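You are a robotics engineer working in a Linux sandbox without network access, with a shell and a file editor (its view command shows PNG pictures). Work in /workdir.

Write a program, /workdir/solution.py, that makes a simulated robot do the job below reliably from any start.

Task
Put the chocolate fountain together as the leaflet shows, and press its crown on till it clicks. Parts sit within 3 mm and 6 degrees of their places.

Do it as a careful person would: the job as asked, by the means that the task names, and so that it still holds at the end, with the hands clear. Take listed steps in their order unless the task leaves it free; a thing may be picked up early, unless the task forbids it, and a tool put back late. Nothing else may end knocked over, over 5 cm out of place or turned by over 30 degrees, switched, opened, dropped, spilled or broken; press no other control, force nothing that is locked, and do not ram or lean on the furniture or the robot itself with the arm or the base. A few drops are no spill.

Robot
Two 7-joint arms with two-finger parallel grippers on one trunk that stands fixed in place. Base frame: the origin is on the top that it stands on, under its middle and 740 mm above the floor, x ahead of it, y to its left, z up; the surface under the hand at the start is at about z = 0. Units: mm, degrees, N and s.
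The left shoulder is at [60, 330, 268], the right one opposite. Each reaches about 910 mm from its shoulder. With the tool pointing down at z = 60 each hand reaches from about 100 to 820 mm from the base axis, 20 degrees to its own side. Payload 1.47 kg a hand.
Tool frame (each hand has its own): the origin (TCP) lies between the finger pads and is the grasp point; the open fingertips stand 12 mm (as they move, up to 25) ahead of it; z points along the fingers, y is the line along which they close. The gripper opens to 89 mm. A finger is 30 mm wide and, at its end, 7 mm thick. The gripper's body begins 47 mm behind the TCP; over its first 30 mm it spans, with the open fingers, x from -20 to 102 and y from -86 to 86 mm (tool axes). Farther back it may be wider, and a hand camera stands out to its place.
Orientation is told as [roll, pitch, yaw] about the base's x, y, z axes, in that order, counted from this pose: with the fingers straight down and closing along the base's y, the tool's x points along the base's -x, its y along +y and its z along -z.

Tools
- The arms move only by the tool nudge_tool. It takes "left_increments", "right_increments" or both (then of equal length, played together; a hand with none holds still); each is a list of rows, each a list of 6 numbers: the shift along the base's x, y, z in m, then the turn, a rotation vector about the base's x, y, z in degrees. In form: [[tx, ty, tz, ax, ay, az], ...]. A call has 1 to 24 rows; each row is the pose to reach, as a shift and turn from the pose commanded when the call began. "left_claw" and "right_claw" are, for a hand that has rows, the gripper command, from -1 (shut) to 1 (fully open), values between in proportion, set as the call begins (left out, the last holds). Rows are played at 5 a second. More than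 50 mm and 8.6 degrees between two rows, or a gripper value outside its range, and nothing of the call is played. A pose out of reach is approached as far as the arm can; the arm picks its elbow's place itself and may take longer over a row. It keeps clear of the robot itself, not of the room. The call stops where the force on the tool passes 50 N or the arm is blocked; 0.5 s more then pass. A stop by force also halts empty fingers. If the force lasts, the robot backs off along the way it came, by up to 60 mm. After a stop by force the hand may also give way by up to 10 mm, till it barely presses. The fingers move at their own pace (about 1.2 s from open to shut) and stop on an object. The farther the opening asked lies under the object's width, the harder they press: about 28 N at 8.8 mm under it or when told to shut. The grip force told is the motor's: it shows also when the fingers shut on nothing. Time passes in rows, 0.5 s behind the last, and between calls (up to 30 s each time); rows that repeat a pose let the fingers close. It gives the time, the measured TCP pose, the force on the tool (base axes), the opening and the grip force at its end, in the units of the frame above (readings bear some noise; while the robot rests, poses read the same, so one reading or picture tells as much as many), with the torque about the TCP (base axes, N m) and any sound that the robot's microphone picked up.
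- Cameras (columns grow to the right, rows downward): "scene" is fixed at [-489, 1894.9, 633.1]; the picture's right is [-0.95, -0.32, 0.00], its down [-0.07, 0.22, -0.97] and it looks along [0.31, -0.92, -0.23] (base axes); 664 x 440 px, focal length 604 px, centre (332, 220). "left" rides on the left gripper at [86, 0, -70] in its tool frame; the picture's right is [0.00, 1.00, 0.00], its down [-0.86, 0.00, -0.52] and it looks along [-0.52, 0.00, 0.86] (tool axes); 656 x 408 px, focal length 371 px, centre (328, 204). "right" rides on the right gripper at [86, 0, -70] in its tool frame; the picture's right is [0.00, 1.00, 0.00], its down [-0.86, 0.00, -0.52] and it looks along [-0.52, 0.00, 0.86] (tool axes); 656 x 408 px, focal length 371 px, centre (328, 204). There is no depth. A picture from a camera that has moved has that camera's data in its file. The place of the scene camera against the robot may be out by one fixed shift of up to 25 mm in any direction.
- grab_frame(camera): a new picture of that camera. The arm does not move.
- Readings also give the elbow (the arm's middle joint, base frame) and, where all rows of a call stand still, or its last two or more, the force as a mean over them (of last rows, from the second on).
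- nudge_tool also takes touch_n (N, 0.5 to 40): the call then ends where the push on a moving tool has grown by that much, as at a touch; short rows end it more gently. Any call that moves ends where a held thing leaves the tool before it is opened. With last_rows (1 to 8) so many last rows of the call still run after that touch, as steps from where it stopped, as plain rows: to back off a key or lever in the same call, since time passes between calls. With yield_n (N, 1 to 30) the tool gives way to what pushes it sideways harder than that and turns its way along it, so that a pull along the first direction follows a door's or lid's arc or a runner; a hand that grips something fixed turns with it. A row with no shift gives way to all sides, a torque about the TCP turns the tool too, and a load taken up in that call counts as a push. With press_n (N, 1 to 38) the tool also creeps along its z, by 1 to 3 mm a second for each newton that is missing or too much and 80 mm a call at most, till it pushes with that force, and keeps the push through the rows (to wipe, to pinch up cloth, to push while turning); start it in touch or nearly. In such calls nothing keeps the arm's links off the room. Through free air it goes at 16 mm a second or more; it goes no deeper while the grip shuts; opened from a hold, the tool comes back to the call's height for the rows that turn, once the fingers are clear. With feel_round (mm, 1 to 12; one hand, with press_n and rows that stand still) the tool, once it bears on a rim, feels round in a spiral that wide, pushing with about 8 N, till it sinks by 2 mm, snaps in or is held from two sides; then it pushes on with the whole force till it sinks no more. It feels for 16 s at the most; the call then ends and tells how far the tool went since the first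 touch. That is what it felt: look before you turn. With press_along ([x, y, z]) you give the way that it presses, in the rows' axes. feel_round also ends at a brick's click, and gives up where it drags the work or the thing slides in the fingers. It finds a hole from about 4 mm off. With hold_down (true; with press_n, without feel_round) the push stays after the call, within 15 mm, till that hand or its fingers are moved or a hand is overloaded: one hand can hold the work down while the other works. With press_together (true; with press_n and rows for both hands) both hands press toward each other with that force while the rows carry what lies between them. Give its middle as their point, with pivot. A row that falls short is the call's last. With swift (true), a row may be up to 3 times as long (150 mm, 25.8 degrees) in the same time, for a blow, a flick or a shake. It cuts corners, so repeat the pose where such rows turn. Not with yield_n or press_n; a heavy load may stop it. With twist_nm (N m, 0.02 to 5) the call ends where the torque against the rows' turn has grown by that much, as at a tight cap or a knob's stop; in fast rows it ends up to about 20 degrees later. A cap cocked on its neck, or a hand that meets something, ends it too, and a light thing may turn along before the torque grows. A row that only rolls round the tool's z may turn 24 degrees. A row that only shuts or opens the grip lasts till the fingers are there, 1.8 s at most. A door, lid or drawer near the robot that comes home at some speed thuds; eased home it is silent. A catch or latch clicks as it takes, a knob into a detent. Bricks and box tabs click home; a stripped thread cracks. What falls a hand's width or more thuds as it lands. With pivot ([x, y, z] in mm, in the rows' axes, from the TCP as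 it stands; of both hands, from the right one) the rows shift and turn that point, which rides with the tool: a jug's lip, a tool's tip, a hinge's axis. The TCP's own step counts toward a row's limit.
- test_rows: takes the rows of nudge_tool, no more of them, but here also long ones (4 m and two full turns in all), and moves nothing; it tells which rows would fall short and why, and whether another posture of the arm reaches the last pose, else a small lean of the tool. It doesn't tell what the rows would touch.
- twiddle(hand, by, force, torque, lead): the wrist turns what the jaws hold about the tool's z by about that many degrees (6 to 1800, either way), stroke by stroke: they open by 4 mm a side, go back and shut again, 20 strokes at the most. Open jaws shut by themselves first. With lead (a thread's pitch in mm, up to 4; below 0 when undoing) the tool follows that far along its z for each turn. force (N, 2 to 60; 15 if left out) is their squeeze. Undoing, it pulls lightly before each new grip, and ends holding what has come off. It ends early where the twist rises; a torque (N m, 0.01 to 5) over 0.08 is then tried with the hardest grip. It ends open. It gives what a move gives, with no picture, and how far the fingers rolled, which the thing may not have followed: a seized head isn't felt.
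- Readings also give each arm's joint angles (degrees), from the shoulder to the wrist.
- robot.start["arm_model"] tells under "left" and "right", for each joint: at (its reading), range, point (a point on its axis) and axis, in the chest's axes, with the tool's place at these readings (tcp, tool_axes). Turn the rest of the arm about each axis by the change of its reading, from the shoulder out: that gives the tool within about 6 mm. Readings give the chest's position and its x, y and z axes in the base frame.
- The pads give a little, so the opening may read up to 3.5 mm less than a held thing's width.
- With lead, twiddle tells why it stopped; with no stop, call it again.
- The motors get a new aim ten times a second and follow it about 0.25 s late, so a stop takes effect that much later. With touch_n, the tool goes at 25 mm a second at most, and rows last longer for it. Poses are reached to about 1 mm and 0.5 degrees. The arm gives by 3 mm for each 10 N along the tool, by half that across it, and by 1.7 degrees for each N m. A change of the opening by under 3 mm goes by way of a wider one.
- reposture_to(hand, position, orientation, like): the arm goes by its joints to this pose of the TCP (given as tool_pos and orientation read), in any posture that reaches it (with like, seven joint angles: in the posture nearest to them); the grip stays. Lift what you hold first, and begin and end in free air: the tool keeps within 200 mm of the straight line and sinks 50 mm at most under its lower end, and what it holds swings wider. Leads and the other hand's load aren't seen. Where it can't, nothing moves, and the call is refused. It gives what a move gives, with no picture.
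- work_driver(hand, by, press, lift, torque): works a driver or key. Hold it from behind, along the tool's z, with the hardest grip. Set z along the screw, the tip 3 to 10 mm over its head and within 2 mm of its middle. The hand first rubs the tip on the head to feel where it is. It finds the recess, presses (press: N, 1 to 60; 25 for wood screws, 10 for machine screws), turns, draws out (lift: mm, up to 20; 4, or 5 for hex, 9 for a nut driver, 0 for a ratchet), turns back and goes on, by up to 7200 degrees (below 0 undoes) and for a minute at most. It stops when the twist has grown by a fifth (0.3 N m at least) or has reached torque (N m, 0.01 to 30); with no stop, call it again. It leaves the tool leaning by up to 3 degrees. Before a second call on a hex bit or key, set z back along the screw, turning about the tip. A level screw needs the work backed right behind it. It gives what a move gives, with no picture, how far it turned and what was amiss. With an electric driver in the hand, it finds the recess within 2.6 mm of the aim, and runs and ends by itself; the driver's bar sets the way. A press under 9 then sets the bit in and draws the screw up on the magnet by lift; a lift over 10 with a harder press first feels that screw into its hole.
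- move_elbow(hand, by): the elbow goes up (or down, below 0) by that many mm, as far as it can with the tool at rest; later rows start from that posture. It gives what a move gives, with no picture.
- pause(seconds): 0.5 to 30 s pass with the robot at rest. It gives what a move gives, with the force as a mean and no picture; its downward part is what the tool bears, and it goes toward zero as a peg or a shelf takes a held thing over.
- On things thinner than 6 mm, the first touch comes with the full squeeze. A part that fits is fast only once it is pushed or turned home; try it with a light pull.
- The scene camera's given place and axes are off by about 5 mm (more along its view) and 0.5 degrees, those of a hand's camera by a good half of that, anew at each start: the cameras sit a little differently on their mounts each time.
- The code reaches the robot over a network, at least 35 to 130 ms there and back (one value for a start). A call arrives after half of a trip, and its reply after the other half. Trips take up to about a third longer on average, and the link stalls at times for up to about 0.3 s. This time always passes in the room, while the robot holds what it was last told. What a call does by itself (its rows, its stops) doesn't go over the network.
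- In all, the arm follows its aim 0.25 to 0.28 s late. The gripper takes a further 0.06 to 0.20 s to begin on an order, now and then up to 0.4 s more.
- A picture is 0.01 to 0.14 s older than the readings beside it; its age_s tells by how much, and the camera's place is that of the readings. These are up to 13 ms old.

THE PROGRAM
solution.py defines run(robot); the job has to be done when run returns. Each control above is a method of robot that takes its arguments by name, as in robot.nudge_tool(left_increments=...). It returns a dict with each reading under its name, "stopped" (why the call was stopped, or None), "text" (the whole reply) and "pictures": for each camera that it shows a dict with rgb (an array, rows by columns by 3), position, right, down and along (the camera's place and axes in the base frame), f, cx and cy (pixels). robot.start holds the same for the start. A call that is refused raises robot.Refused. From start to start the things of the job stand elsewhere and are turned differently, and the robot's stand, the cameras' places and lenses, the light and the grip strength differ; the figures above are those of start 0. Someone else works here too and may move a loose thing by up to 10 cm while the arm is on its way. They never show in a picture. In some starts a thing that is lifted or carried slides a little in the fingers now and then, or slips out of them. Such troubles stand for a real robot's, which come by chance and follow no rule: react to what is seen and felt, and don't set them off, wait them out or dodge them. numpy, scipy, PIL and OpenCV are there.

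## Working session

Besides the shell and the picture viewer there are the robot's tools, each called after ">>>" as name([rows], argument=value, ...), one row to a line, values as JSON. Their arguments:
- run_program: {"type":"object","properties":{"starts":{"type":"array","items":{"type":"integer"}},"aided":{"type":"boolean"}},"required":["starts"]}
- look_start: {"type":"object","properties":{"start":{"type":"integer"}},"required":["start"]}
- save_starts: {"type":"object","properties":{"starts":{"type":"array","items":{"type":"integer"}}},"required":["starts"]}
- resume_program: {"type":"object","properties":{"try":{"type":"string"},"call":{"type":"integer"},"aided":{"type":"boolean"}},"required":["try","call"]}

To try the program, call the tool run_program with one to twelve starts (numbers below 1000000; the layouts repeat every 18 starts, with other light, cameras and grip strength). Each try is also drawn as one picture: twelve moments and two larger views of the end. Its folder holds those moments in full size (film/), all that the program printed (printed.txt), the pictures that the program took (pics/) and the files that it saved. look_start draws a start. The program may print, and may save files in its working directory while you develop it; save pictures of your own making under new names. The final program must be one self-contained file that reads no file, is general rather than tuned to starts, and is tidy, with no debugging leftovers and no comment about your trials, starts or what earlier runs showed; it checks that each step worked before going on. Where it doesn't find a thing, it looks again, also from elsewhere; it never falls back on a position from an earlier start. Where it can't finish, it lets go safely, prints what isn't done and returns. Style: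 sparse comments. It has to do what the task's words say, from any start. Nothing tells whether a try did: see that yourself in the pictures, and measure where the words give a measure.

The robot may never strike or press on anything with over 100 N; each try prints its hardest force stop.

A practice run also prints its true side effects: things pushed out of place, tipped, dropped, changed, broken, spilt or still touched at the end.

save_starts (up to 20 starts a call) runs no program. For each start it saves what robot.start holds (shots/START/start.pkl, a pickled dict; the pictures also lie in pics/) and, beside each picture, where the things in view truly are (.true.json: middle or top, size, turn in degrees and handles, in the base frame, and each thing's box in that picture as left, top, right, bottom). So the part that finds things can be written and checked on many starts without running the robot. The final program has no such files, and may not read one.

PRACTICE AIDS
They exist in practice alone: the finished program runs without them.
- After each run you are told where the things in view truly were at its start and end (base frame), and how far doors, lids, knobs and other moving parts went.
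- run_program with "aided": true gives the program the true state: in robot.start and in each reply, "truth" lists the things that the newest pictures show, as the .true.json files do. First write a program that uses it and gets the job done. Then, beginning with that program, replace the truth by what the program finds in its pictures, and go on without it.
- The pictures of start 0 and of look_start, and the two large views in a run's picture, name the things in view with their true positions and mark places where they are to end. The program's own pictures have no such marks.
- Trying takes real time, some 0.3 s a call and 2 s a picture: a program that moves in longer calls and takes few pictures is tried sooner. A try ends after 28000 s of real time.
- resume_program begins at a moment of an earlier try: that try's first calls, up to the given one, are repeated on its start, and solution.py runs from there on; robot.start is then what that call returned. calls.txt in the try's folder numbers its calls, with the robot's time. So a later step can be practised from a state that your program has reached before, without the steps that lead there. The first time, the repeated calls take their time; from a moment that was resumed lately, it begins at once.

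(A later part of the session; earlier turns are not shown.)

```bash
cd /workdir && cat dev/p3a_vis.py dev/p3b_find.py
```

```text
# ------------------------------------------------------------------- parts

def circle(r, z, count):
    a = np.linspace(0, 2 * np.pi, count, endpoint=False)
    return np.c_[r * np.cos(a), r * np.sin(a), np.full(count, z)]


class Shape:
    """A solid of revolution: its section as (r, z) corners, and the rims that show as edges."""

    CELL = 0.25

    def __init__(self, section, rims, flight=None, bulging=False):
        self.section = np.array(section, float)
        self.rims = np.array(rims, float)
        self.flight, self.bulging = flight, bulging
        self.radius, self.height = self.section.max(0)
        solid = np.zeros((int(self.height / self.CELL) + 20, int(self.radius / self.CELL) + 20), "u1")
        cv2.fillPoly(solid, [np.round(self.section / self.CELL).astype("i4") + [0, 8]], 1)
        self.solid = cv2.erode(solid, np.ones((3, 3), "u1")).astype(bool)

    def hides(self, points, eye, skip=0.0):
        """Which points this body hides from the eye, all in its own frame."""
        ray = unit(eye - points)
        middle = ((UP * self.height / 2 - points) * ray).sum(1)
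        size = np.hypot(self.radius, self.height / 2)
        run = middle[:, None] + np.arange(-size, size, 1.0)
        at = points[:, None] + run[..., None] * ray[:, None]
        col = (np.hypot(at[..., 0], at[..., 1]) / self.CELL + 0.5).astype(int)
        row = (at[..., 2] / self.CELL + 8.5).astype(int)
        rows, cols = self.solid.shape
        inside = self.solid[np.clip(row, 0, rows - 1), np.minimum(col, cols - 1)]
        return (inside & (run > skip)).any(1)

    def edges(self, eye, spacing):
        """Points and tangents of the edges that the eye sees, in the body's frame."""
        points, tangents = [], []
        for r, z in self.rims:
            points.append(circle(r, z, max(12, int(2 * np.pi * r / spacing))))
            tangents.append(np.cross(UP, points[-1]))
        for before, corner, after in zip(self.section, self.section[1:], self.section[2:]):
            if self.bulging and corner[0] > 20 and np.abs(self.rims - corner).sum(1).min() > 1:
                ring = circle(*corner, int(2 * np.pi * corner[0] / spacing))
                out, up = (ring[:, :2] / corner[0]) @ eye[:2] - corner[0], eye[2] - corner[1]
                facing = [dz * out - dr * up > 0 for dr, dz in (corner - before, after - corner)]
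                points.append(ring[facing[0] != facing[1]])
                tangents.append(np.cross(UP, points[-1]))
        for p, q in zip(self.section[:-1], self.section[1:]):
            (dr, dz), length = q - p, np.linalg.norm(q - p)
            if dz < 3 or length < 6:
                continue
            r, z = np.linspace(p, q, max(2, int(length / spacing)) + 2)[1:-1].T
            graze = (r[0] + dr / dz * (eye[2] - z[0])) / max(np.hypot(*eye[:2]), 1e-6)
            if abs(graze) < 0.9:
                for a in np.arctan2(eye[1], eye[0]) + np.arccos(graze) * np.array([1, -1]):
                    points.append(np.c_[r * np.cos(a), r * np.sin(a), z])
                    tangents.append(np.tile([dr * np.cos(a), dr * np.sin(a), dz], (len(r), 1)))
        if self.flight:
            r, pitch, low, high = self.flight
            z = np.arange(low, high, spacing * pitch / (2 * np.pi * r))
            a = 2 * np.pi * (z - high) / pitch
            points.append(np.c_[r * np.cos(a), r * np.sin(a), z])
            tangents.append(np.c_[-np.sin(a), np.cos(a), np.full(len(z), pitch / (2 * np.pi * r))])
        points, tangents = np.vstack(points), unit(np.vstack(tangents))
        seen = ~self.hides(points, eye, 0.8)
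        if self.flight:
            seen &= ~self.flight_hides(points, eye)
        return points[seen], tangents[seen]

    def flight_hides(self, points, eye):
        r, pitch, low, high = self.flight
        at = points[:, None] + np.arange(2, 120, 0.7)[:, None] * unit(eye - points)[:, None]
        over = wrap(at[..., 2] - high - np.arctan2(at[..., 1], at[..., 0]) * pitch / (2 * np.pi), pitch)
        return ((np.abs(over) < 1) & (np.hypot(at[..., 0], at[..., 1]) < r - 0.6)
                & (at[..., 2] > low) & (at[..., 2] < high)).any(1)


def tier_shape(radius, bore, knee, *creases):
    collar = bore + 3
    return Shape([(radius - 2, 0), (radius, 0), knee, (collar, 23), (collar, 38), (bore, 38),
                  (bore, 16), (knee[0] - 3, knee[1] - 3)],
                 [(radius, 0), (collar - 0.1, 37.8), (bore, 38), (bore, 16), *creases])


SHAPES = {
    "base": Shape([(0, 0), (70.4, 0), (71, 4), (70.2, 35), (61.8, 56), (8.7, 56), (8.7, 72.5),
                   (7.7, 74), (4.2, 74), (4.2, 90), (0, 90)],
                  [(61.8, 56), (70.4, 0), (8.7, 56), (7.7, 74)], bulging=True),
    "basin": Shape([(9.5, 0), (60, 0), (76, 12), (86, 37), (84, 37), (74, 13), (59, 3), (13, 3),
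                    (13, 18), (9.5, 18)], [(86, 37), (12.6, 18), (9.5, 18)]),
    "auger": Shape([(0, 0), (10, 0), (10, 18), (4.9, 18), (4.9, 146), (0, 146)],
                   [(4.7, 145.5), (10, 18), (10, 0)], flight=(12, 18, 22, 126)),
    "column": Shape([(14, 0), (26, 0), (26, 46), (23, 46), (23, 78), (20, 78), (20, 110), (17, 110),
                     (17, 146), (14, 146)],
                    [(16.6, 146), (14, 146), (20, 109), (23, 77), (26, 45), (26, 0), (14, 0)]),
    "large tier": tier_shape(64, 23.5, (55, 14)),
    "medium tier": tier_shape(52, 20.5, (44, 15)),
    "small tier": tier_shape(41, 17.5, (34.8, 16), (34.8, 16)),
    "crown": Shape([(17.5, 0), (21, 0), (21, 18), (27, 28), (26, 28), (13.5, 14), (13.5, 10),
                    (17.5, 10)], [(26.7, 27.7), (13.5, 11), (21.3, 0)]),
}
# The height of each part's foot in the finished fountain, in the order of assembly.
SEATS = {"base": 0, "basin": 56, "auger": 74, "column": 60, "large tier": 90, "medium tier": 122,
         "small tier": 152, "crown": 196}


def cover(part):
    """Spheres that hold the part."""
    radius, height = part.shape.radius, part.shape.height
    if radius < 30:
        ends = min(radius / 2, height / 3)
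        return beads(part.at(ends), part.at(height - ends), radius + 2)
    centres = np.vstack([circle(radius - 17, 17, int(radius / 6)), UP * 20])
    return np.c_[part.point(centres), np.full(len(centres), 21)]


def drums(part):
    """Upright cylinders (x, y, r, top) that hold the part."""
    x, y, z = part.place
    if part.tilt > 8:
        return [(x, y, r, z + r) for x, y, z, r in cover(part)]
    if part.name == "base":
        return [(x, y, 72, z + 56), (x, y, 10, z + 90)]
    return [(x, y, part.shape.radius, z + part.shape.height)]


# ------------------------------------------------------------------ seeing

CAMERA = Pose((86, 0, -70), turn(1, -31.1) @ turn(2, 90))
MOUNT_SPREAD = np.array([2.5, 2.5, 4.0, 0.4, 0.4, 0.4])
# Straight edges of a fully open finger, in the tool frame.
FINGER_EDGES = np.array([[(10, 44.4, 10.42), (-11, 44.4, 10.42)], [(-14.06, 44.4, 6), (-14.06, 44.4, -8)],
                         [(14, 48, 11.84), (14, 50.4, 11.84)], [(15, 52.18, 7), (15, 52.18, -5)],
                         [(15, 53.23, -10), (15, 53.23, -18)]])


def sample(image, uv):
    flat = uv.reshape(-1, 2).astype("f4")
    grid = np.resize(flat, (len(flat) // 1024 + 1, 1024, 2))
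    out = cv2.remap(image, grid, None, cv2.INTER_LINEAR)
    return out.reshape(-1, *image.shape[2:])[:len(flat)].reshape(uv.shape[:-1] + image.shape[2:])


def edge_field(tone, grain=None):
    """Edge directions as doubled angles, about one long on a clear edge, and the picture's grain."""
    gx, gy = (cv2.Sobel(tone, cv2.CV_32F, *d, scale=1 / 8) for d in ((1, 0), (0, 1)))
    xx, yy, xy = (cv2.transform(g, np.full((1, 3), 1 / 3)) for g in (gx * gx, gy * gy, gx * gy))
    grain = grain or max(float(np.sqrt(np.median(xx + yy))), 0.004)
    return np.dstack([xx - yy, 2 * xy]) / (xx + yy + (2.5 * grain) ** 2)[..., None], grain


class Shot:
    """A picture. The mount is that camera's correction: a shift and a turn in its own axes."""

    def __init__(self, picture, tool, mount, robot_balls):
        self.rgb = np.asarray(picture["rgb"])
        self.tool, self.nominal = tool, tool @ CAMERA
        self.focal, self.centre = picture["f"], np.array([picture["cx"], picture["cy"]]) - 0.5
        self.mount, self.robot_balls = mount, robot_balls
        self.tone = cv2.GaussianBlur(np.log(self.rgb.astype("f4") + 25), None, 0.7)
        self.field, self.grain = edge_field(self.tone)

    def camera(self):
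        return self.nominal.point(self.mount[:3]), self.nominal.axes @ from_vector(self.mount[3:])

    def project(self, points):
        eye, axes = self.camera()
        p = (points - eye) @ axes
        return self.centre + self.focal * p[..., :2] / np.maximum(p[..., 2:], 1e-3)

    def shows(self, points):
        """Which points lie in the picture and are not behind the robot."""
        eye = self.camera()[0]
        uv = self.project(points)
        seen = ((uv > 3) & (uv < np.array(self.rgb.shape[1::-1]) - 4)).all(-1)
        offset, radius = self.robot_balls[:, :3] - eye, self.robot_balls[:, 3]
        room = (offset ** 2).sum(1) - radius ** 2
        near = (room > 0) & (offset @ self.nominal.axes[:, 2] > 20)
        ray = points[seen] - eye
        along = unit(ray) @ offset[near].T
        seen[seen] = ~((along > np.sqrt(room[near]))
                       & (along < np.linalg.norm(ray, axis=1)[:, None] + radius[near])).any(1)
        return seen

    def open_view(self, known):
        """A mask of the pixels that look down on the bench, past the robot and the known parts."""
        rows, cols = self.rgb.shape[:2]
        eye, axes = self.camera()
        uv = np.mgrid[:rows:4, :cols:4][::-1].reshape(2, -1).T + 1.5
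        rays = np.c_[(uv - self.centre) / self.focal, np.ones(len(uv))] @ axes.T
        seen = self.shows(eye + rays * eye[2] / np.maximum(-rays[:, 2:], 0.3)) & (rays[:, 2] < -0.3)
        mask = cv2.resize(seen.reshape(-1, (cols + 3) // 4).astype("f4"), (cols, rows))
        for part in known:
            skin = part.point(np.vstack([circle(r + 3, z, 24) for r, z in part.shape.section]))
            if ((skin - eye) @ axes[:, 2] > 10).all():
                cv2.fillConvexPoly(mask, cv2.convexHull(self.project(skin).astype("i4")), 0)
        return mask

    def scale(self, point):
        """Millimetres per pixel at a point."""
        return np.linalg.norm(point - self.nominal.place) / self.focal

    def outline(self, part, others=(), pixels=4.0):
        """The part's visible edge points in its own frame, and their normals in the picture."""
        eye = self.camera()[0]
        points, tangents = part.shape.edges(part.local(eye), pixels * self.scale(part.middle))
        world = part.point(points)
        seen = self.shows(world)
        for other in others:
            near = seen & (np.linalg.norm(np.cross(unit(world - eye), other.middle - eye), axis=1)
                           < np.hypot(other.shape.radius, other.shape.height / 2))
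            if other.name != part.name and near.any():
                seen[near] = ~other.shape.hides(other.local(world[near]), other.local(eye))
        return points[seen], self.normals(part, points[seen], tangents[seen])

    def fingers(self):
        """The outline of the open fingers, in the tool frame."""
        ends = np.concatenate([FINGER_EDGES, FINGER_EDGES * [1, -1, 1]])
        points = np.linspace(ends[:, 0], ends[:, 1], 12).reshape(-1, 3)
        return points, self.normals(self.tool, points, np.tile(unit(ends[:, 1] - ends[:, 0]), (12, 1)))

    def normals(self, pose, points, tangents):
        along = self.project(pose.point(points + 0.2 * tangents)) - self.project(pose.point(points))
        return unit(along)[:, ::-1] * [-1, 1]

    def agreement(self, uv, normals):
        """How well edges at these pixels run as the normals say, from -1 to 1."""
        doubled = np.stack([normals[:, 0] ** 2 - normals[:, 1] ** 2, 2 * normals.prod(1)], -1)
        return (sample(self.field, uv) * doubled).sum(-1)

    def trace(self, uv, normals, reach):
        """Offsets along the normals to the nearest good edges, and the edges' weights."""
        offsets = np.arange(-reach - 1, reach + 1.01, 0.5)
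        line = uv[:, None] + offsets[:, None] * normals[:, None]
        along = normals[:, None, ::-1] * [-1, 1]
        tone = sum(sample(self.tone, line + k * along) for k in (-1.5, 0, 1.5)) / 3
        step = np.sqrt(((tone[:, 2:] - tone[:, :-2]) ** 2).mean(2))
        peak = (step[:, 1:-1] >= step[:, 2:]) & (step[:, 1:-1] >= step[:, :-2])
        merit = peak * np.sqrt(step[:, 1:-1]) * np.exp(-(offsets[2:-2] / reach) ** 2)
        best, rows = merit.argmax(1), np.arange(len(uv))
        a, b, c = (step[rows, best + k] for k in range(3))
        offset = offsets[best + 2] + 0.25 * (a - c) / np.minimum(a - 2 * b + c, -1e-9)
        fitting = np.maximum(self.agreement(uv + offset[:, None] * normals, normals), 0)
        return offset, (merit.max(1) > 0) * fitting


def grid(*spans):
    """All twists (shift, turn) on a grid; a span is a direction, a reach and a step."""
    twists = np.zeros((1, 6))
    for direction, reach, step in spans:
        line = np.arange(-int(reach / step), int(reach / step) + 1)[:, None] * step * direction
        twists = (twists[:, None] + line).reshape(-1, 6)
    return twists


def shifts(reach, step, height=0.0):
    x, y, z = np.eye(6)[:3]
    return grid((x, reach, step), (y, reach, step), (z, height, 1.0))


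def search(shots, part, others, twists, count=1, pivot=0.0, any_phase=False):
    """The part moved by a few distinct twists that make its edges agree best with the pictures."""
    spins = from_vector(twists[:, 3:]).transpose(0, 2, 1)
    found = []
    for phase in range(0, 360, 30) if any_phase and part.shape.flight else (0,):
        trial, total = part.moved(spin=part.axes[:, 2] * phase), np.zeros(len(twists))
        for shot in shots:
            points, normals = shot.outline(trial, others, 6.0)
            lever = trial.point(points) - trial.at(pivot)
            for i in range(0, len(twists) if len(points) else 0, 2000):
                world = lever @ spins[i:i + 2000] + (trial.at(pivot) + twists[i:i + 2000, None, :3])
                total[i:i + 2000] += shot.agreement(shot.project(world), normals).sum(1)
        for _ in range(count):
            twist = twists[total.argmax()]
            found.append((total.max(), trial.moved(twist[:3], twist[3:], pivot)))
            total[np.linalg.norm((twists - twist) * [1, 1, 0.4, 1, 1, 1], axis=1) < 1.9] = -np.inf
    return [pose for _, pose in sorted(found, key=lambda f: -f[0])[:count]]


class Tracing:
    """The edges of one part as found in one picture."""

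    def __init__(self, shot, part, outline, reach):
        self.shot = shot
        self.points, self.normals = outline
        uv = shot.project(part.point(self.points))
        offset, self.weights = (shot.trace(uv, self.normals, reach) if len(uv)
                                else (np.zeros(0), np.zeros(0)))
        self.found = (uv * self.normals).sum(1) + offset

    def misses(self, part):
        return (self.shot.project(part.point(self.points)) * self.normals).sum(1) - self.found

    def support(self, part):
        return (self.weights * np.exp(-(self.misses(part) / 1.2) ** 2)).sum()


def solve(misses, weights, x, width):
    """Robust least squares for a nearly linear problem whose unknowns are of size one."""
    miss = misses(x)
    slope = np.stack([(misses(x + 0.02 * e) - miss) / 0.02 for e in np.eye(len(x))], 1)
    step = np.zeros(len(x))
    for k in np.geomspace(3, 1, 10):
        # Neighbouring edge points err alike, so each counts as if it were two pixels unsure.
        w = weights / (1 + ((miss + slope @ step) / (k * width)) ** 2) / 4
        step = -np.linalg.solve(slope.T @ (slope * w[:, None]) + np.eye(len(x)),
                                slope.T @ (w * miss) + x)
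    return x + step


def freedom(part, across=10.0, up=0.0, tilt=0.0):
    """The twists by which a part's pose is unsure."""
    rows = np.vstack([np.diag([across, across, up, 0, 0, 0]), np.c_[np.zeros((3, 3)), part.axes.T]
                      * [[tilt], [tilt], [20.0 if part.shape.flight else 0.0]]])
    return rows[rows.any(1)]


def fit(shots, part, others, twists, reaches=(3.0, 2.0, 1.5)):
    """Fits a part to pictures. Returns it, the share of its edges found, and their count."""
    def shifted(x):
        return part.moved(*np.split(x @ twists, 2), part.shape.height / 2)

    def misses(x):
        trial = shifted(x)
        return np.concatenate([t.misses(trial) for t in tracings])

    x = np.zeros(len(twists))
    for reach in reaches:
        trial = shifted(x)
        tracings = [Tracing(shot, trial, shot.outline(trial, others), reach) for shot in shots]
        count = sum(len(t.points) for t in tracings)
        if count < 12:
            return part, 0.0, count
        x = solve(misses, np.concatenate([t.weights for t in tracings]), x, reach / 3)
    return shifted(x), sum(t.support(shifted(x)) for t in tracings) / count, count


def evidence(result):
    """How many more of a fit's edge points were found than chance would give."""
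    return (result[1] - 0.2) * result[2]


def best_fit(shots, guesses, others, **unsure):
    return max((fit(shots, guess, others, freedom(guess, **unsure)) for guess in guesses), key=evidence)


def calibrate(shots, parts, reaches):
    """Fits the cameras' mounts, in place, to the open fingers and to parts in the pictures."""
    mounts = list({id(shot.mount): shot.mount for shot in shots}.values())
    twists = [freedom(part, up=0.3 if part.name == "base" else 2.0) for part in parts]
    cuts = np.cumsum([6] * len(mounts) + [len(t) for t in twists])

    def apply(x):
        pieces = np.split(x, cuts[:-1])
        for mount, piece in zip(mounts, pieces):
            mount[:] = piece * MOUNT_SPREAD
        return [part.moved(*np.split(piece @ t, 2))
                for part, t, piece in zip(parts, twists, pieces[len(mounts):])]

    def misses(x):
        poses = apply(x) + [shot.tool for shot in shots]
        return np.concatenate([tracing.misses(poses[i]) for i, tracing in tracings])

    x = np.r_[np.ravel(mounts / MOUNT_SPREAD), np.zeros(cuts[-1] - 6 * len(mounts))]
    for reach in reaches:
        placed = apply(x)
        tracings = [(i, Tracing(shot, part, shot.outline(part, placed), reach))
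                    for i, part in enumerate(placed) for shot in shots]
        tracings += [(len(parts) + i, Tracing(shot, shot.tool, shot.fingers(), reach))
                     for i, shot in enumerate(shots)]
        weights = [t.weights * (1 if i < len(parts) else 4) for i, t in tracings]
        x = solve(misses, np.concatenate(weights), x, reach / 3)
    return apply(x)


def find_mount(shots):
    """Fits one camera's mount, in place, to the open fingers alone, trying several first guesses."""
    mount, moves, merit = shots[0].mount, shifts(9, 0.5, 14)[:, :3], 0.0
    mount[:] = 0
    for shot in shots:
        points, normals = shot.fingers()
        uv = shot.project(shot.tool.point(points[::2]) - (moves @ shot.nominal.axes.T)[:, None])
        merit = merit + shot.agreement(uv, normals[::2]).mean(1) / len(shots)
    merit -= 0.01 * ((moves / MOUNT_SPREAD[:3]) ** 2).sum(1)
    fits = []
    for _ in range(10):
        guess = moves[merit.argmax()]
        merit[np.linalg.norm((moves - guess) * [1, 1, 0.5], axis=1) < 1.3] = -np.inf
        mount[:] = np.r_[guess, 0, 0, 0]
        calibrate(shots, [], (5, 3, 2))
        fits.append((sum(Tracing(shot, shot.tool, shot.fingers(), 2).support(shot.tool)
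                         for shot in shots), mount.copy()))
    mount[:] = max(fits, key=lambda f: f[0])[1]


# The bench as a map: its corner, its cell and its size in cells along x and y.
MAP_CORNER, MAP_CELL, MAP_SIZE = np.array([-60.0, -690.0]), 1.5, (420, 920)


def plan_view(shot, mask, height):
    """The picture's edge field on the map at a height, and the mask on the same map."""
    eye, axes = shot.camera()
    lens = np.array([[shot.focal, 0, shot.centre[0]], [0, shot.focal, shot.centre[1]], [0, 0, 1]])
    warp = lens @ axes.T @ np.c_[np.eye(3, 2) * MAP_CELL, np.r_[MAP_CORNER, height] - eye]
    flags = cv2.INTER_LINEAR | cv2.WARP_INVERSE_MAP
    tone = cv2.warpPerspective(shot.tone, warp, MAP_SIZE, flags=flags, borderMode=cv2.BORDER_REPLICATE)
    seen = cv2.warpPerspective(mask, warp, MAP_SIZE, flags=flags)
    return np.dstack([edge_field(tone, shot.grain)[0] * seen[..., None], seen])


def likely_places(shots, part, known, taken, count):
    """The places, outside the taken circles (x, y, r), where the pictures show most of an
    upright part's rims, and how much of them."""
    shape, masks = part.shape, [shot.open_view(known) for shot in shots]
    rims = list(shape.rims) + [(shape.flight[0], z) for z in range(30, 125, 13) if shape.flight]
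    total, whole = np.zeros((3,) + MAP_SIZE[::-1], "f4"), 0.0
    for r, z in rims:
        view = sum(plan_view(shot, mask, z + part.place[2]) for shot, mask in zip(shots, masks))
        span = np.arange(-int(r / MAP_CELL) - 3, int(r / MAP_CELL) + 4) * MAP_CELL
        offset = span + 1j * span[:, None]
        ring = np.exp(-((np.abs(offset) - r) / 1.8) ** 2) / np.sqrt(r)
        doubled = ring * np.exp(2j * np.angle(offset))
        whole += ring.sum()
        for k, kernel in enumerate((doubled.real, doubled.imag, ring)):
            total[k] += cv2.filter2D(view[..., k], -1, kernel, borderType=cv2.BORDER_CONSTANT)
    merit = (total[0] + total[1]) / (total[2] + 0.5 * whole)
    rows, cols = np.nonzero((merit == cv2.dilate(merit, np.ones((11, 11)))) & (merit > 0.05))
    places, merit = MAP_CORNER + MAP_CELL * np.c_[cols, rows], merit[rows, cols]
    for x, y, r in taken:
        free = np.linalg.norm(places - (x, y), axis=1) > 0.8 * (r + shape.radius)
        places, merit = places[free], merit[free]
    return [(Pose((*places[i], part.place[2]), None, part.name), merit[i])
            for i in np.argsort(-merit)[:count]]
```

```bash
cd /workdir && cat dev/p4_cell.py dev/p5_find.py
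```

```text
# ------------------------------------------------------------------- robot

YAWS = range(0, 360, 15)
# Places for an idle left hand; the right hand's are their mirror images.
PARKING = [(330, 340, 380), (360, 200, 420), (260, 520, 380), (280, 300, 520), (380, 280, 270),
           (380, 430, 270)]


def other(hand):
    return HANDS[hand == "left"]


def viewpoints(point, distances, leans, yaws=YAWS):
    """Tool poses whose camera looks at the point."""
    facing = [attitude(yaw, lean) for yaw in yaws for lean in leans]
    return [Pose(point - axes @ CAMERA.at(d), axes) for axes in facing for d in distances]


def strain(a, b):
    """How hard the way from one posture to another is; most so if the wrist has to flip."""
    return np.abs(a - b).max(-1) / 150 + 5.0 * (a[..., 5] * b[..., 5] < 0)


def ranked(postures, costs, count=6):
    """The cheapest postures that differ clearly from each other."""
    best = []
    for i in np.argsort(costs):
        if len(best) == count or not np.isfinite(costs[i]):
            break
        if all(np.abs(postures[i] - q).max() > 20 for q in best):
            best.append(postures[i])
    return best


class Cell:
    """The robot, and what it knows of the bench."""

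    def __init__(self, robot):
        self.robot, self.reading = robot, robot.start
        self.arms = {hand: Arm(hand, robot.start) for hand in HANDS}
        self.mounts = {hand: np.zeros(6) for hand in HANDS}
        self.loads, self.parts, self.last_seen = {}, {}, {}
        self.stack = ["base"]
        self.balked = {hand: [] for hand in HANDS}
        self.spots = set()
        self.clicked = False
        self.rng = np.random.default_rng(0)

    def tool(self, hand):
        angles = Rotation.from_euler("xyz", self.reading[hand + "_orientation"], degrees=True)
        return Pose(self.reading[hand + "_tool_pos"], angles.as_matrix() @ TOOL_DOWN)

    def joints(self, hand):
        return np.array(self.reading[hand + "_joint angles"], float)

    def gap(self, hand):
        return self.reading[hand + "_finger_gap"]

    def held(self, hand):
        return self.tool(hand) @ self.loads[hand]

    def things(self):
        return [*self.parts.values(), *(self.held(hand) for hand in self.loads)]

    def resting(self, name, place=(0, 0)):
        """A part upright at a place, in the fountain or else on the bench or a tray."""
        height = SEATS[name] if name in self.stack else 8 if name == "auger" else 2
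        return Pose((*place[:2], height), None, name)

    def on_tool(self, hand):
        balls = hand_balls(self.gap(hand))
        return np.vstack([balls, cover(self.loads[hand])]) if hand in self.loads else balls

    def balls(self, hand, postures=None, on_tool=None):
        centres, radii = self.arms[hand].balls(self.joints(hand) if postures is None else postures,
                                               self.on_tool(hand) if on_tool is None else on_tool)
        return np.c_[centres.reshape(-1, 3), np.tile(radii, len(centres))]

    def space(self, hand, gap=None, near=(), alone=False):
        """The room for an arm as it is; or, with a gap, for its bare hand at work on some parts."""
        standing = [(*drum, name in near) for name, part in self.parts.items()
                    for drum in drums(part)]
        # A part whose place is not known may be anywhere.
        for name in set(SHAPES) - {part.name for part in self.things()}:
            standing.append((0, 0, 2000, self.resting(name).place[2] + SHAPES[name].height, 0))
        self.spots |= {tuple(part.middle[:2].round(-1)) for part in self.parts.values()}
        others = self.balls(other(hand))
        return Space(self.arms[hand], self.on_tool(hand) if gap is None else hand_balls(gap),
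                     standing, others[:TRUNK_BALLS] if alone else others, self.spots)

    def call(self, control, **arguments):
        """Runs a control, and tells why it was stopped, if it was."""
        self.reading = getattr(self.robot, control)(**arguments)
        for sound in re.findall(r"snap|click|pop", "".join(re.findall("heard.*", self.reading["text"]))):
            self.clicked = sound != "pop"
        for hand, load in list(self.loads.items()):
            self.last_seen[load.name] = self.held(hand).middle
            if self.gap(hand) < GRIPS[load.name].width * 0.6 - 1:
                del self.loads[hand]
                raise Trouble(f"the {load.name} slipped out of the fingers")
        return self.reading["stopped"]

    def nudge(self, hand, rows, **options):
        rows = [[*(row[:3] / 1000).tolist(), *row[3:].tolist()] for row in np.array(rows, float)]
        return self.call("nudge_tool", **{hand + "_increments": rows}, **options)

    def glide(self, hand, goal, pace=25.0, touch=None):
        """Moves the tool straight to a pose, pace mm a row. Tells whether a touch ended it."""
        while True:
            tool = self.tool(hand)
            way = np.r_[goal.place - tool.place, to_vector(goal.axes @ tool.axes.T)]
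            count = int(max(np.linalg.norm(way[:3]) / pace, np.linalg.norm(way[3:]) / 5)) + 1
            rows = [way * k / count for k in range(1, min(count, 23) + 1)]
            if self.nudge(hand, rows + rows[-1:], **({"touch_n": touch} if touch else {})):
                if touch:
                    return True
                raise Trouble(f"the {hand} hand was stopped")
            if np.linalg.norm(self.tool(hand).place - tool.place - rows[-1][:3]) > 7:
                self.balked[hand].append(self.joints(hand))
                raise Trouble(f"the {hand} hand fell short")
            if count <= 23:
                return False

    def rise(self, hand, by, pace=25.0):
        self.glide(hand, self.tool(hand).moved(UP * by), pace)

    def back_off(self, hand):
        """Lifts a hand straight up till it is clear of the parts, as far as its arm allows."""
        arm, space, tool, q, by = self.arms[hand], self.space(hand), self.tool(hand), self.joints(hand), 0
        while by < 240 and space.gaps(q)[0, [0, 3, 4]].min() < 25:
            q = arm.follow(q, tool.place + UP * (by + 20), tool.axes, 1)[0, 0]
            if arm.slack(q) < 5:
                break
            by += 20
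        if by:
            self.rise(hand, by, 12)

    def set_fingers(self, hand, gap):
        self.nudge(hand, np.zeros((7, 6)), **{hand + "_claw": min(gap / 44.5 - 1, 1.0)})

    def look(self, hand):
        picture = self.robot.grab_frame(camera=hand)["pictures"][hand]
        robot = [self.balls(h, on_tool=hand_balls(self.gap(h))) for h in HANDS]
        return Shot(picture, self.tool(hand), self.mounts[hand], np.vstack(robot + [MAST]))

    def postures(self, hand, poses):
        return np.vstack([self.arms[hand].postures(pose.place, pose.axes, 12.0) for pose in poses])

    def effort(self, hand, postures):
        return strain(postures, self.joints(hand)) * (1.0 if hand in self.loads else 0.5)

    def swing(self, hand, q, halvings=3):
        """Moves an arm's joints to a posture, in shorter moves where a long one is refused."""
        place, axes = self.arms[hand].tool(q)
        angles = Rotation.from_matrix(axes[0] @ TOOL_DOWN).as_euler("xyz", degrees=True)
        try:
            if self.call("reposture_to", hand=hand, position=place[0].tolist(),
                         orientation=angles.tolist(), like=q.tolist()):
                raise Trouble(f"the {hand} arm was stopped on its way")
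        except self.robot.Refused:
            if not halvings:
                raise
            for goal in ((self.joints(hand) + q) / 2, q):
                self.swing(hand, goal, halvings - 1)

    def travel(self, hand, postures, costs):
        """Takes an arm to the cheapest of the postures that it finds a way to."""
        goals = ranked(postures, costs + self.effort(hand, postures))
        for tilt, goal in itertools.product((25, 110) if hand in self.loads else (180,), goals):
            route = self.space(hand).route(self.joints(hand), goal, self.rng, tilt)
            if route:
                with contextlib.suppress(self.robot.Refused):
                    for q in route:
                        self.swing(hand, q)
                    return
        raise NoWay(f"the {hand} arm finds no way")

    def go(self, hand, poses):
        """Takes the tool to any of the poses, with the other arm making room if it must."""
        postures = self.postures(hand, poses)
        costs = self.space(hand, alone=True).cost(postures)
        self.arrive(hand, postures, costs)

    def arrive(self, hand, postures, costs, passing=None):
        if not np.isfinite(costs).any():
            raise NoWay(f"the {hand} hand cannot get there")
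        best = np.argmin(costs + self.effort(hand, postures))
        needed = self.balls(hand, postures[best] if passing is None else passing[best])
        if self.crowding(other(hand), None, needed)[0] > 0.5:
            self.park(other(hand), needed)
        space = self.space(hand)
        costs = costs + 0.5 * space.cost(postures)
        if passing is not None:
            room = space.gaps(passing.reshape(-1, 7))[:, 4].reshape(len(costs), -1).min(1)
            costs = costs + np.maximum(MARGINS[4] - room, 0)
        try:
            self.travel(hand, postures, costs)
        except NoWay:
            self.park(other(hand), np.vstack([needed, self.balls(hand)]))
            self.travel(hand, postures, costs)

    def crowding(self, hand, postures, needed):
        """How much an arm, in these postures, is in the way of some spheres."""
        centres, radii = self.arms[hand].balls(self.joints(hand) if postures is None else postures,
                                               self.on_tool(hand))
        gaps = np.concatenate([apart(c, radii[TRUNK_BALLS:], needed[::2, :3], needed[::2, 3]) for c
                               in np.array_split(centres[:, TRUNK_BALLS:], len(centres) // 100 + 1)])
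        return (np.maximum(130 - gaps, 0) / 60) ** 2

    def park(self, hand, needed, poses=None):
        """Takes an arm out of the way of some spheres."""
        side = 1 if hand == "left" else -1
        facing = self.loads[hand].axes.T if hand in self.loads else attitude(0, -15)
        poses = poses or [Pose((x, side * y, z), turn(2, yaw) @ facing)
                          for yaw in YAWS[::3] for x, y, z in PARKING]
        postures = self.postures(hand, poses)
        costs = self.space(hand).cost(postures)
        postures, costs = postures[np.argsort(costs)[:300]], np.sort(costs)[:300]
        self.travel(hand, postures, costs + 2 * self.crowding(hand, postures, needed))

    def entries(self, hand, poses, depth, space, twist=False):
        """Postures from which the tool can go straight down by depth to one of the poses,
        their costs, and the postures passed."""
        arm = self.arms[hand]
        low = self.postures(hand, poses)
        costs = space.cost(low)
        low = low[np.argsort(costs)[:min(100, np.isfinite(costs).sum())]]
        if not len(low):
            return low, np.zeros(0), low
        place, axes = arm.tool(low)
        way = np.concatenate([low[:, None], arm.follow(low, place + UP * depth, axes)], 1)
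        high = way[:, -1]
        # Joints that turn fast for the tool's way mark a posture that is close to singular.
        haste = np.abs(np.diff(way, axis=1)).max((1, 2)) * (way.shape[1] - 1) / depth
        for angle in (-60, 60) if twist else ():
            way = np.concatenate([way, arm.follow(low, place, turn(2, angle) @ axes, 3)], 1)
        costs = space.cost(way.reshape(-1, 7)).reshape(len(low), -1).mean(1)
        for q in self.balked[hand]:
            costs += 10 * np.exp(-(np.abs(way - q).max(2).min(1) / 25) ** 2)
        return high, costs + (np.maximum(haste - 0.2, 0) / 0.15) ** 2, way[:, ::2]


# ----------------------------------------------------------------- finding

# Large parts come first: once found, they no longer pass for smaller ones.
FIND_ORDER = ["basin", "base", "large tier", "medium tier", "small tier", "column", "auger", "crown"]
SURVEY = [("right", 300, -330, range(150, 211, 15)), ("left", 250, 100, range(75, 121, 15)),
          ("left", 300, 350, range(165, 211, 15)), ("right", 250, -110, range(240, 286, 15))]
SWEEP = [(200, 300), (200, -300), (330, 0), (170, -500), (170, 500), (400, 300), (400, -330),
         (130, -140), (130, 140)]
# The share of a part's edges that has to show for it to count as seen.
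SURE = 0.35


def distance(a, b):
    """How far two parts are apart as seen from above."""
    return np.linalg.norm((a.middle - b.middle)[:2])


class Finder(Cell):
    """Keeps track of where the parts are."""

    def centre(self):
        return self.parts["base"].place

    def free_hand(self, place):
        hand = HANDS[int(place[1] < 40)]
        return other(hand) if hand in self.loads else hand

    def yaw(self, hand, axes=np.eye(3)):
        facing = axes.T @ self.tool(hand).axes[:, 1]
        return np.degrees(np.arctan2(-facing[0], facing[1]))

    def view(self, hand, point, distances, yaws=YAWS, leans=(-31, -15)):
        self.go(hand, viewpoints(np.array(point, float), distances, leans, yaws))

    def other_yaws(self, hand):
        return [yaw for yaw in YAWS if abs(wrap(yaw - self.yaw(hand))) > 55]

    def note(self, part):
        """Notes where a part is. The parts of the fountain go together."""
        for name in self.stack if part.name in self.stack else ():
            self.parts[name] = self.resting(name, part.place)
        if part.name not in self.stack:
            self.parts[part.name] = part

    def forget(self, name):
        for lost in self.stack if name in self.stack else [name]:
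            self.last_seen[lost] = self.parts.pop(lost).middle

    def measure(self, shots, part, reach):
        """Fits a part that is within reach of a pose. Returns what fit does."""
        if part.tilt < 10 and part.place[2] < 15:
            part = self.resting(part.name, part.place)
        step = max(1.5 * min(shot.scale(part.middle) for shot in shots), reach / 30)
        others, loose = self.things(), part.name not in self.stack
        rough = search(shots, part, others, shifts(reach, step), any_phase=True)[0]
        guesses = search(shots, rough, others, shifts(4, 0.67, 2.0 * loose), 3)
        return best_fit(shots, guesses, others, up=2.0 * loose, tilt=1.2 * loose)

    def spot(self, shots, part, reach):
        """The part as measured near a pose, or None if it is not there."""
        found, share, count = self.measure(shots, part, reach)
        return found if share > SURE and count > 30 else None

    def candidates(self, shots, name, least=0.0):
        """Where the pictures may show a part, best first, and whether it is plain to see."""
        group = self.stack if name in self.stack else [name]
        known = [part for part in self.things() if part.name not in group]
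        taken = [(0, 0, 55)] + [(*arm.shoulder[:2], 60) for arm in self.arms.values()]
        taken += [(*p.place[:2], p.shape.radius) for p in self.parts.values() if p.name not in group]
        found = []
        for guess, merit in likely_places(shots, self.resting(name), known, taken, 16):
            part, share, count = self.measure(shots, guess, 4)
            # The leaflet's drawings, at the back, look like parts.
            weight = (share - 0.2) * np.sqrt(count) * (0.4 if part.place[0] > 495 else 1.0)
            if share > 0.27 and count > 25:
                found.append((weight, part, merit > 0.36 and weight > 2.5))
        return [f[1:] for f in sorted(found, key=lambda f: -f[0]) if f[0] > least]

    def confirm(self, part):
        """Takes a close look at what may be a part. Returns it if it is one."""
        hand = self.free_hand(part.place)
        for leans in ((-60, 0), (-31, -15, 15, 30)):
            with contextlib.suppress(NoWay):
                self.view(hand, part.middle, (210, 260, 320), YAWS, leans)
                break
        else:
            return None
        shot = self.look(hand)
        guesses = [part] + [p for p, _ in self.candidates([shot], part.name)[:2]]
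        found, share, count = max((self.measure([shot], guess, 10) for guess in guesses),
                                  key=lambda f: f[1] * (f[2] > 60))
        return found if share > SURE + 0.05 and count > 60 else None

    def sweep(self, name):
        """Pictures of where a part was last seen, then of the whole bench."""
        last = [self.last_seen[name][:2]] * 2 if name in self.last_seen else []
        for x, y in last + SWEEP:
            hand = self.free_hand((x, y))
            try:
                self.view(hand, (x, y, 0), (420, 480), self.other_yaws(hand), (-50, -12))
            except NoWay:
                continue
            yield self.look(hand)

    def hunt(self, name, shots=()):
        """Looks for a part, from more and more places, till it is found."""
        refuted, seen = [], list(shots)
        for shot in itertools.chain([None] * bool(shots), self.sweep(name)):
            seen += [shot] * bool(shot)
            fresh = [(part, plain) for part, plain in self.candidates(seen, name, 0.6 * (len(seen) < 7))
                     if plain or all(distance(part, r) > 25 for r in refuted)]
            for part, plain in fresh[:2]:
                found = part if plain else self.confirm(part)
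                if found:
                    return self.note(found)
                refuted.append(part)
        raise Hopeless(f"the {name} is nowhere to be seen")

    def survey(self):
        shots = []
        for hand in HANDS:
            self.set_fingers(hand, 89)
        for hand, x, y, yaws in SURVEY:
            self.view(hand, (x, y, 0), [440], yaws, [-31])
            shots.append(self.look(hand))
        for mount in self.mounts.values():
            find_mount([shot for shot in shots if shot.mount is mount])
        for name in FIND_ORDER[:5]:
            for part, plain in self.candidates(shots, name)[:1]:
                if plain:
                    self.note(part)
        for part in calibrate(shots, list(self.parts.values()), (4, 3, 2, 1.5)):
            self.note(part)
        for name in FIND_ORDER:
            if name not in self.parts:
                self.hunt(name, shots)

    def watch(self, hand, name):
        """Looks at a part till it is seen to stand still. Returns the last picture."""
        earlier, misses = [], 0
        for _ in range(8):
            shot = self.look(hand)
            seen = self.spot([shot], self.parts[name], 25)
            for guess, _ in [] if seen else self.candidates([shot], name)[:2]:
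                seen = seen or distance(guess, self.parts[name]) < 130 and self.spot([shot], guess, 4)
            if seen:
                self.note(seen)
                if any(distance(seen, before) < 1.5 for before in earlier):
                    return shot
                earlier.append(seen)
            misses += not seen
            if misses == 3:
                break
            self.call("pause", seconds=0.5)
        self.forget(name)
        raise Trouble(f"the {name} is not where it was")

    def on_fountain(self, shots, name):
        """The part as seen on the fountain's axis, on its seat or stuck higher up, or None."""
        seated, others = Pose(self.centre() + UP * SEATS[name], None, name), self.things()
        best, most = None, SURE
        for height in [0] + list(range(12, 90 if "tier" in name else 30, 12)) * (name != "crown"):
            guesses = search(shots, seated.moved(UP * height), others, shifts(3, 1, 6 if height else 2),
                             2, any_phase=True)
            found, share, count = best_fit(shots, guesses, others, across=3.0, up=2.0, tilt=3.0)
            if share > most and count > 30:
                best, most = found, share * (1.0 if height else 1.1)
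        return best

    def examine(self, name):
        """Looks for a part on the fountain from two sides."""
        hand, shots = self.free_hand(self.centre()), []
        for _ in range(2):
            self.view(hand, self.centre() + UP * (SEATS[name] + SHAPES[name].height / 2),
                      (220, 270, 320), self.other_yaws(hand), (-55, -8, 5))
            shots.append(self.look(hand))
        return self.on_fountain(shots, name)
```

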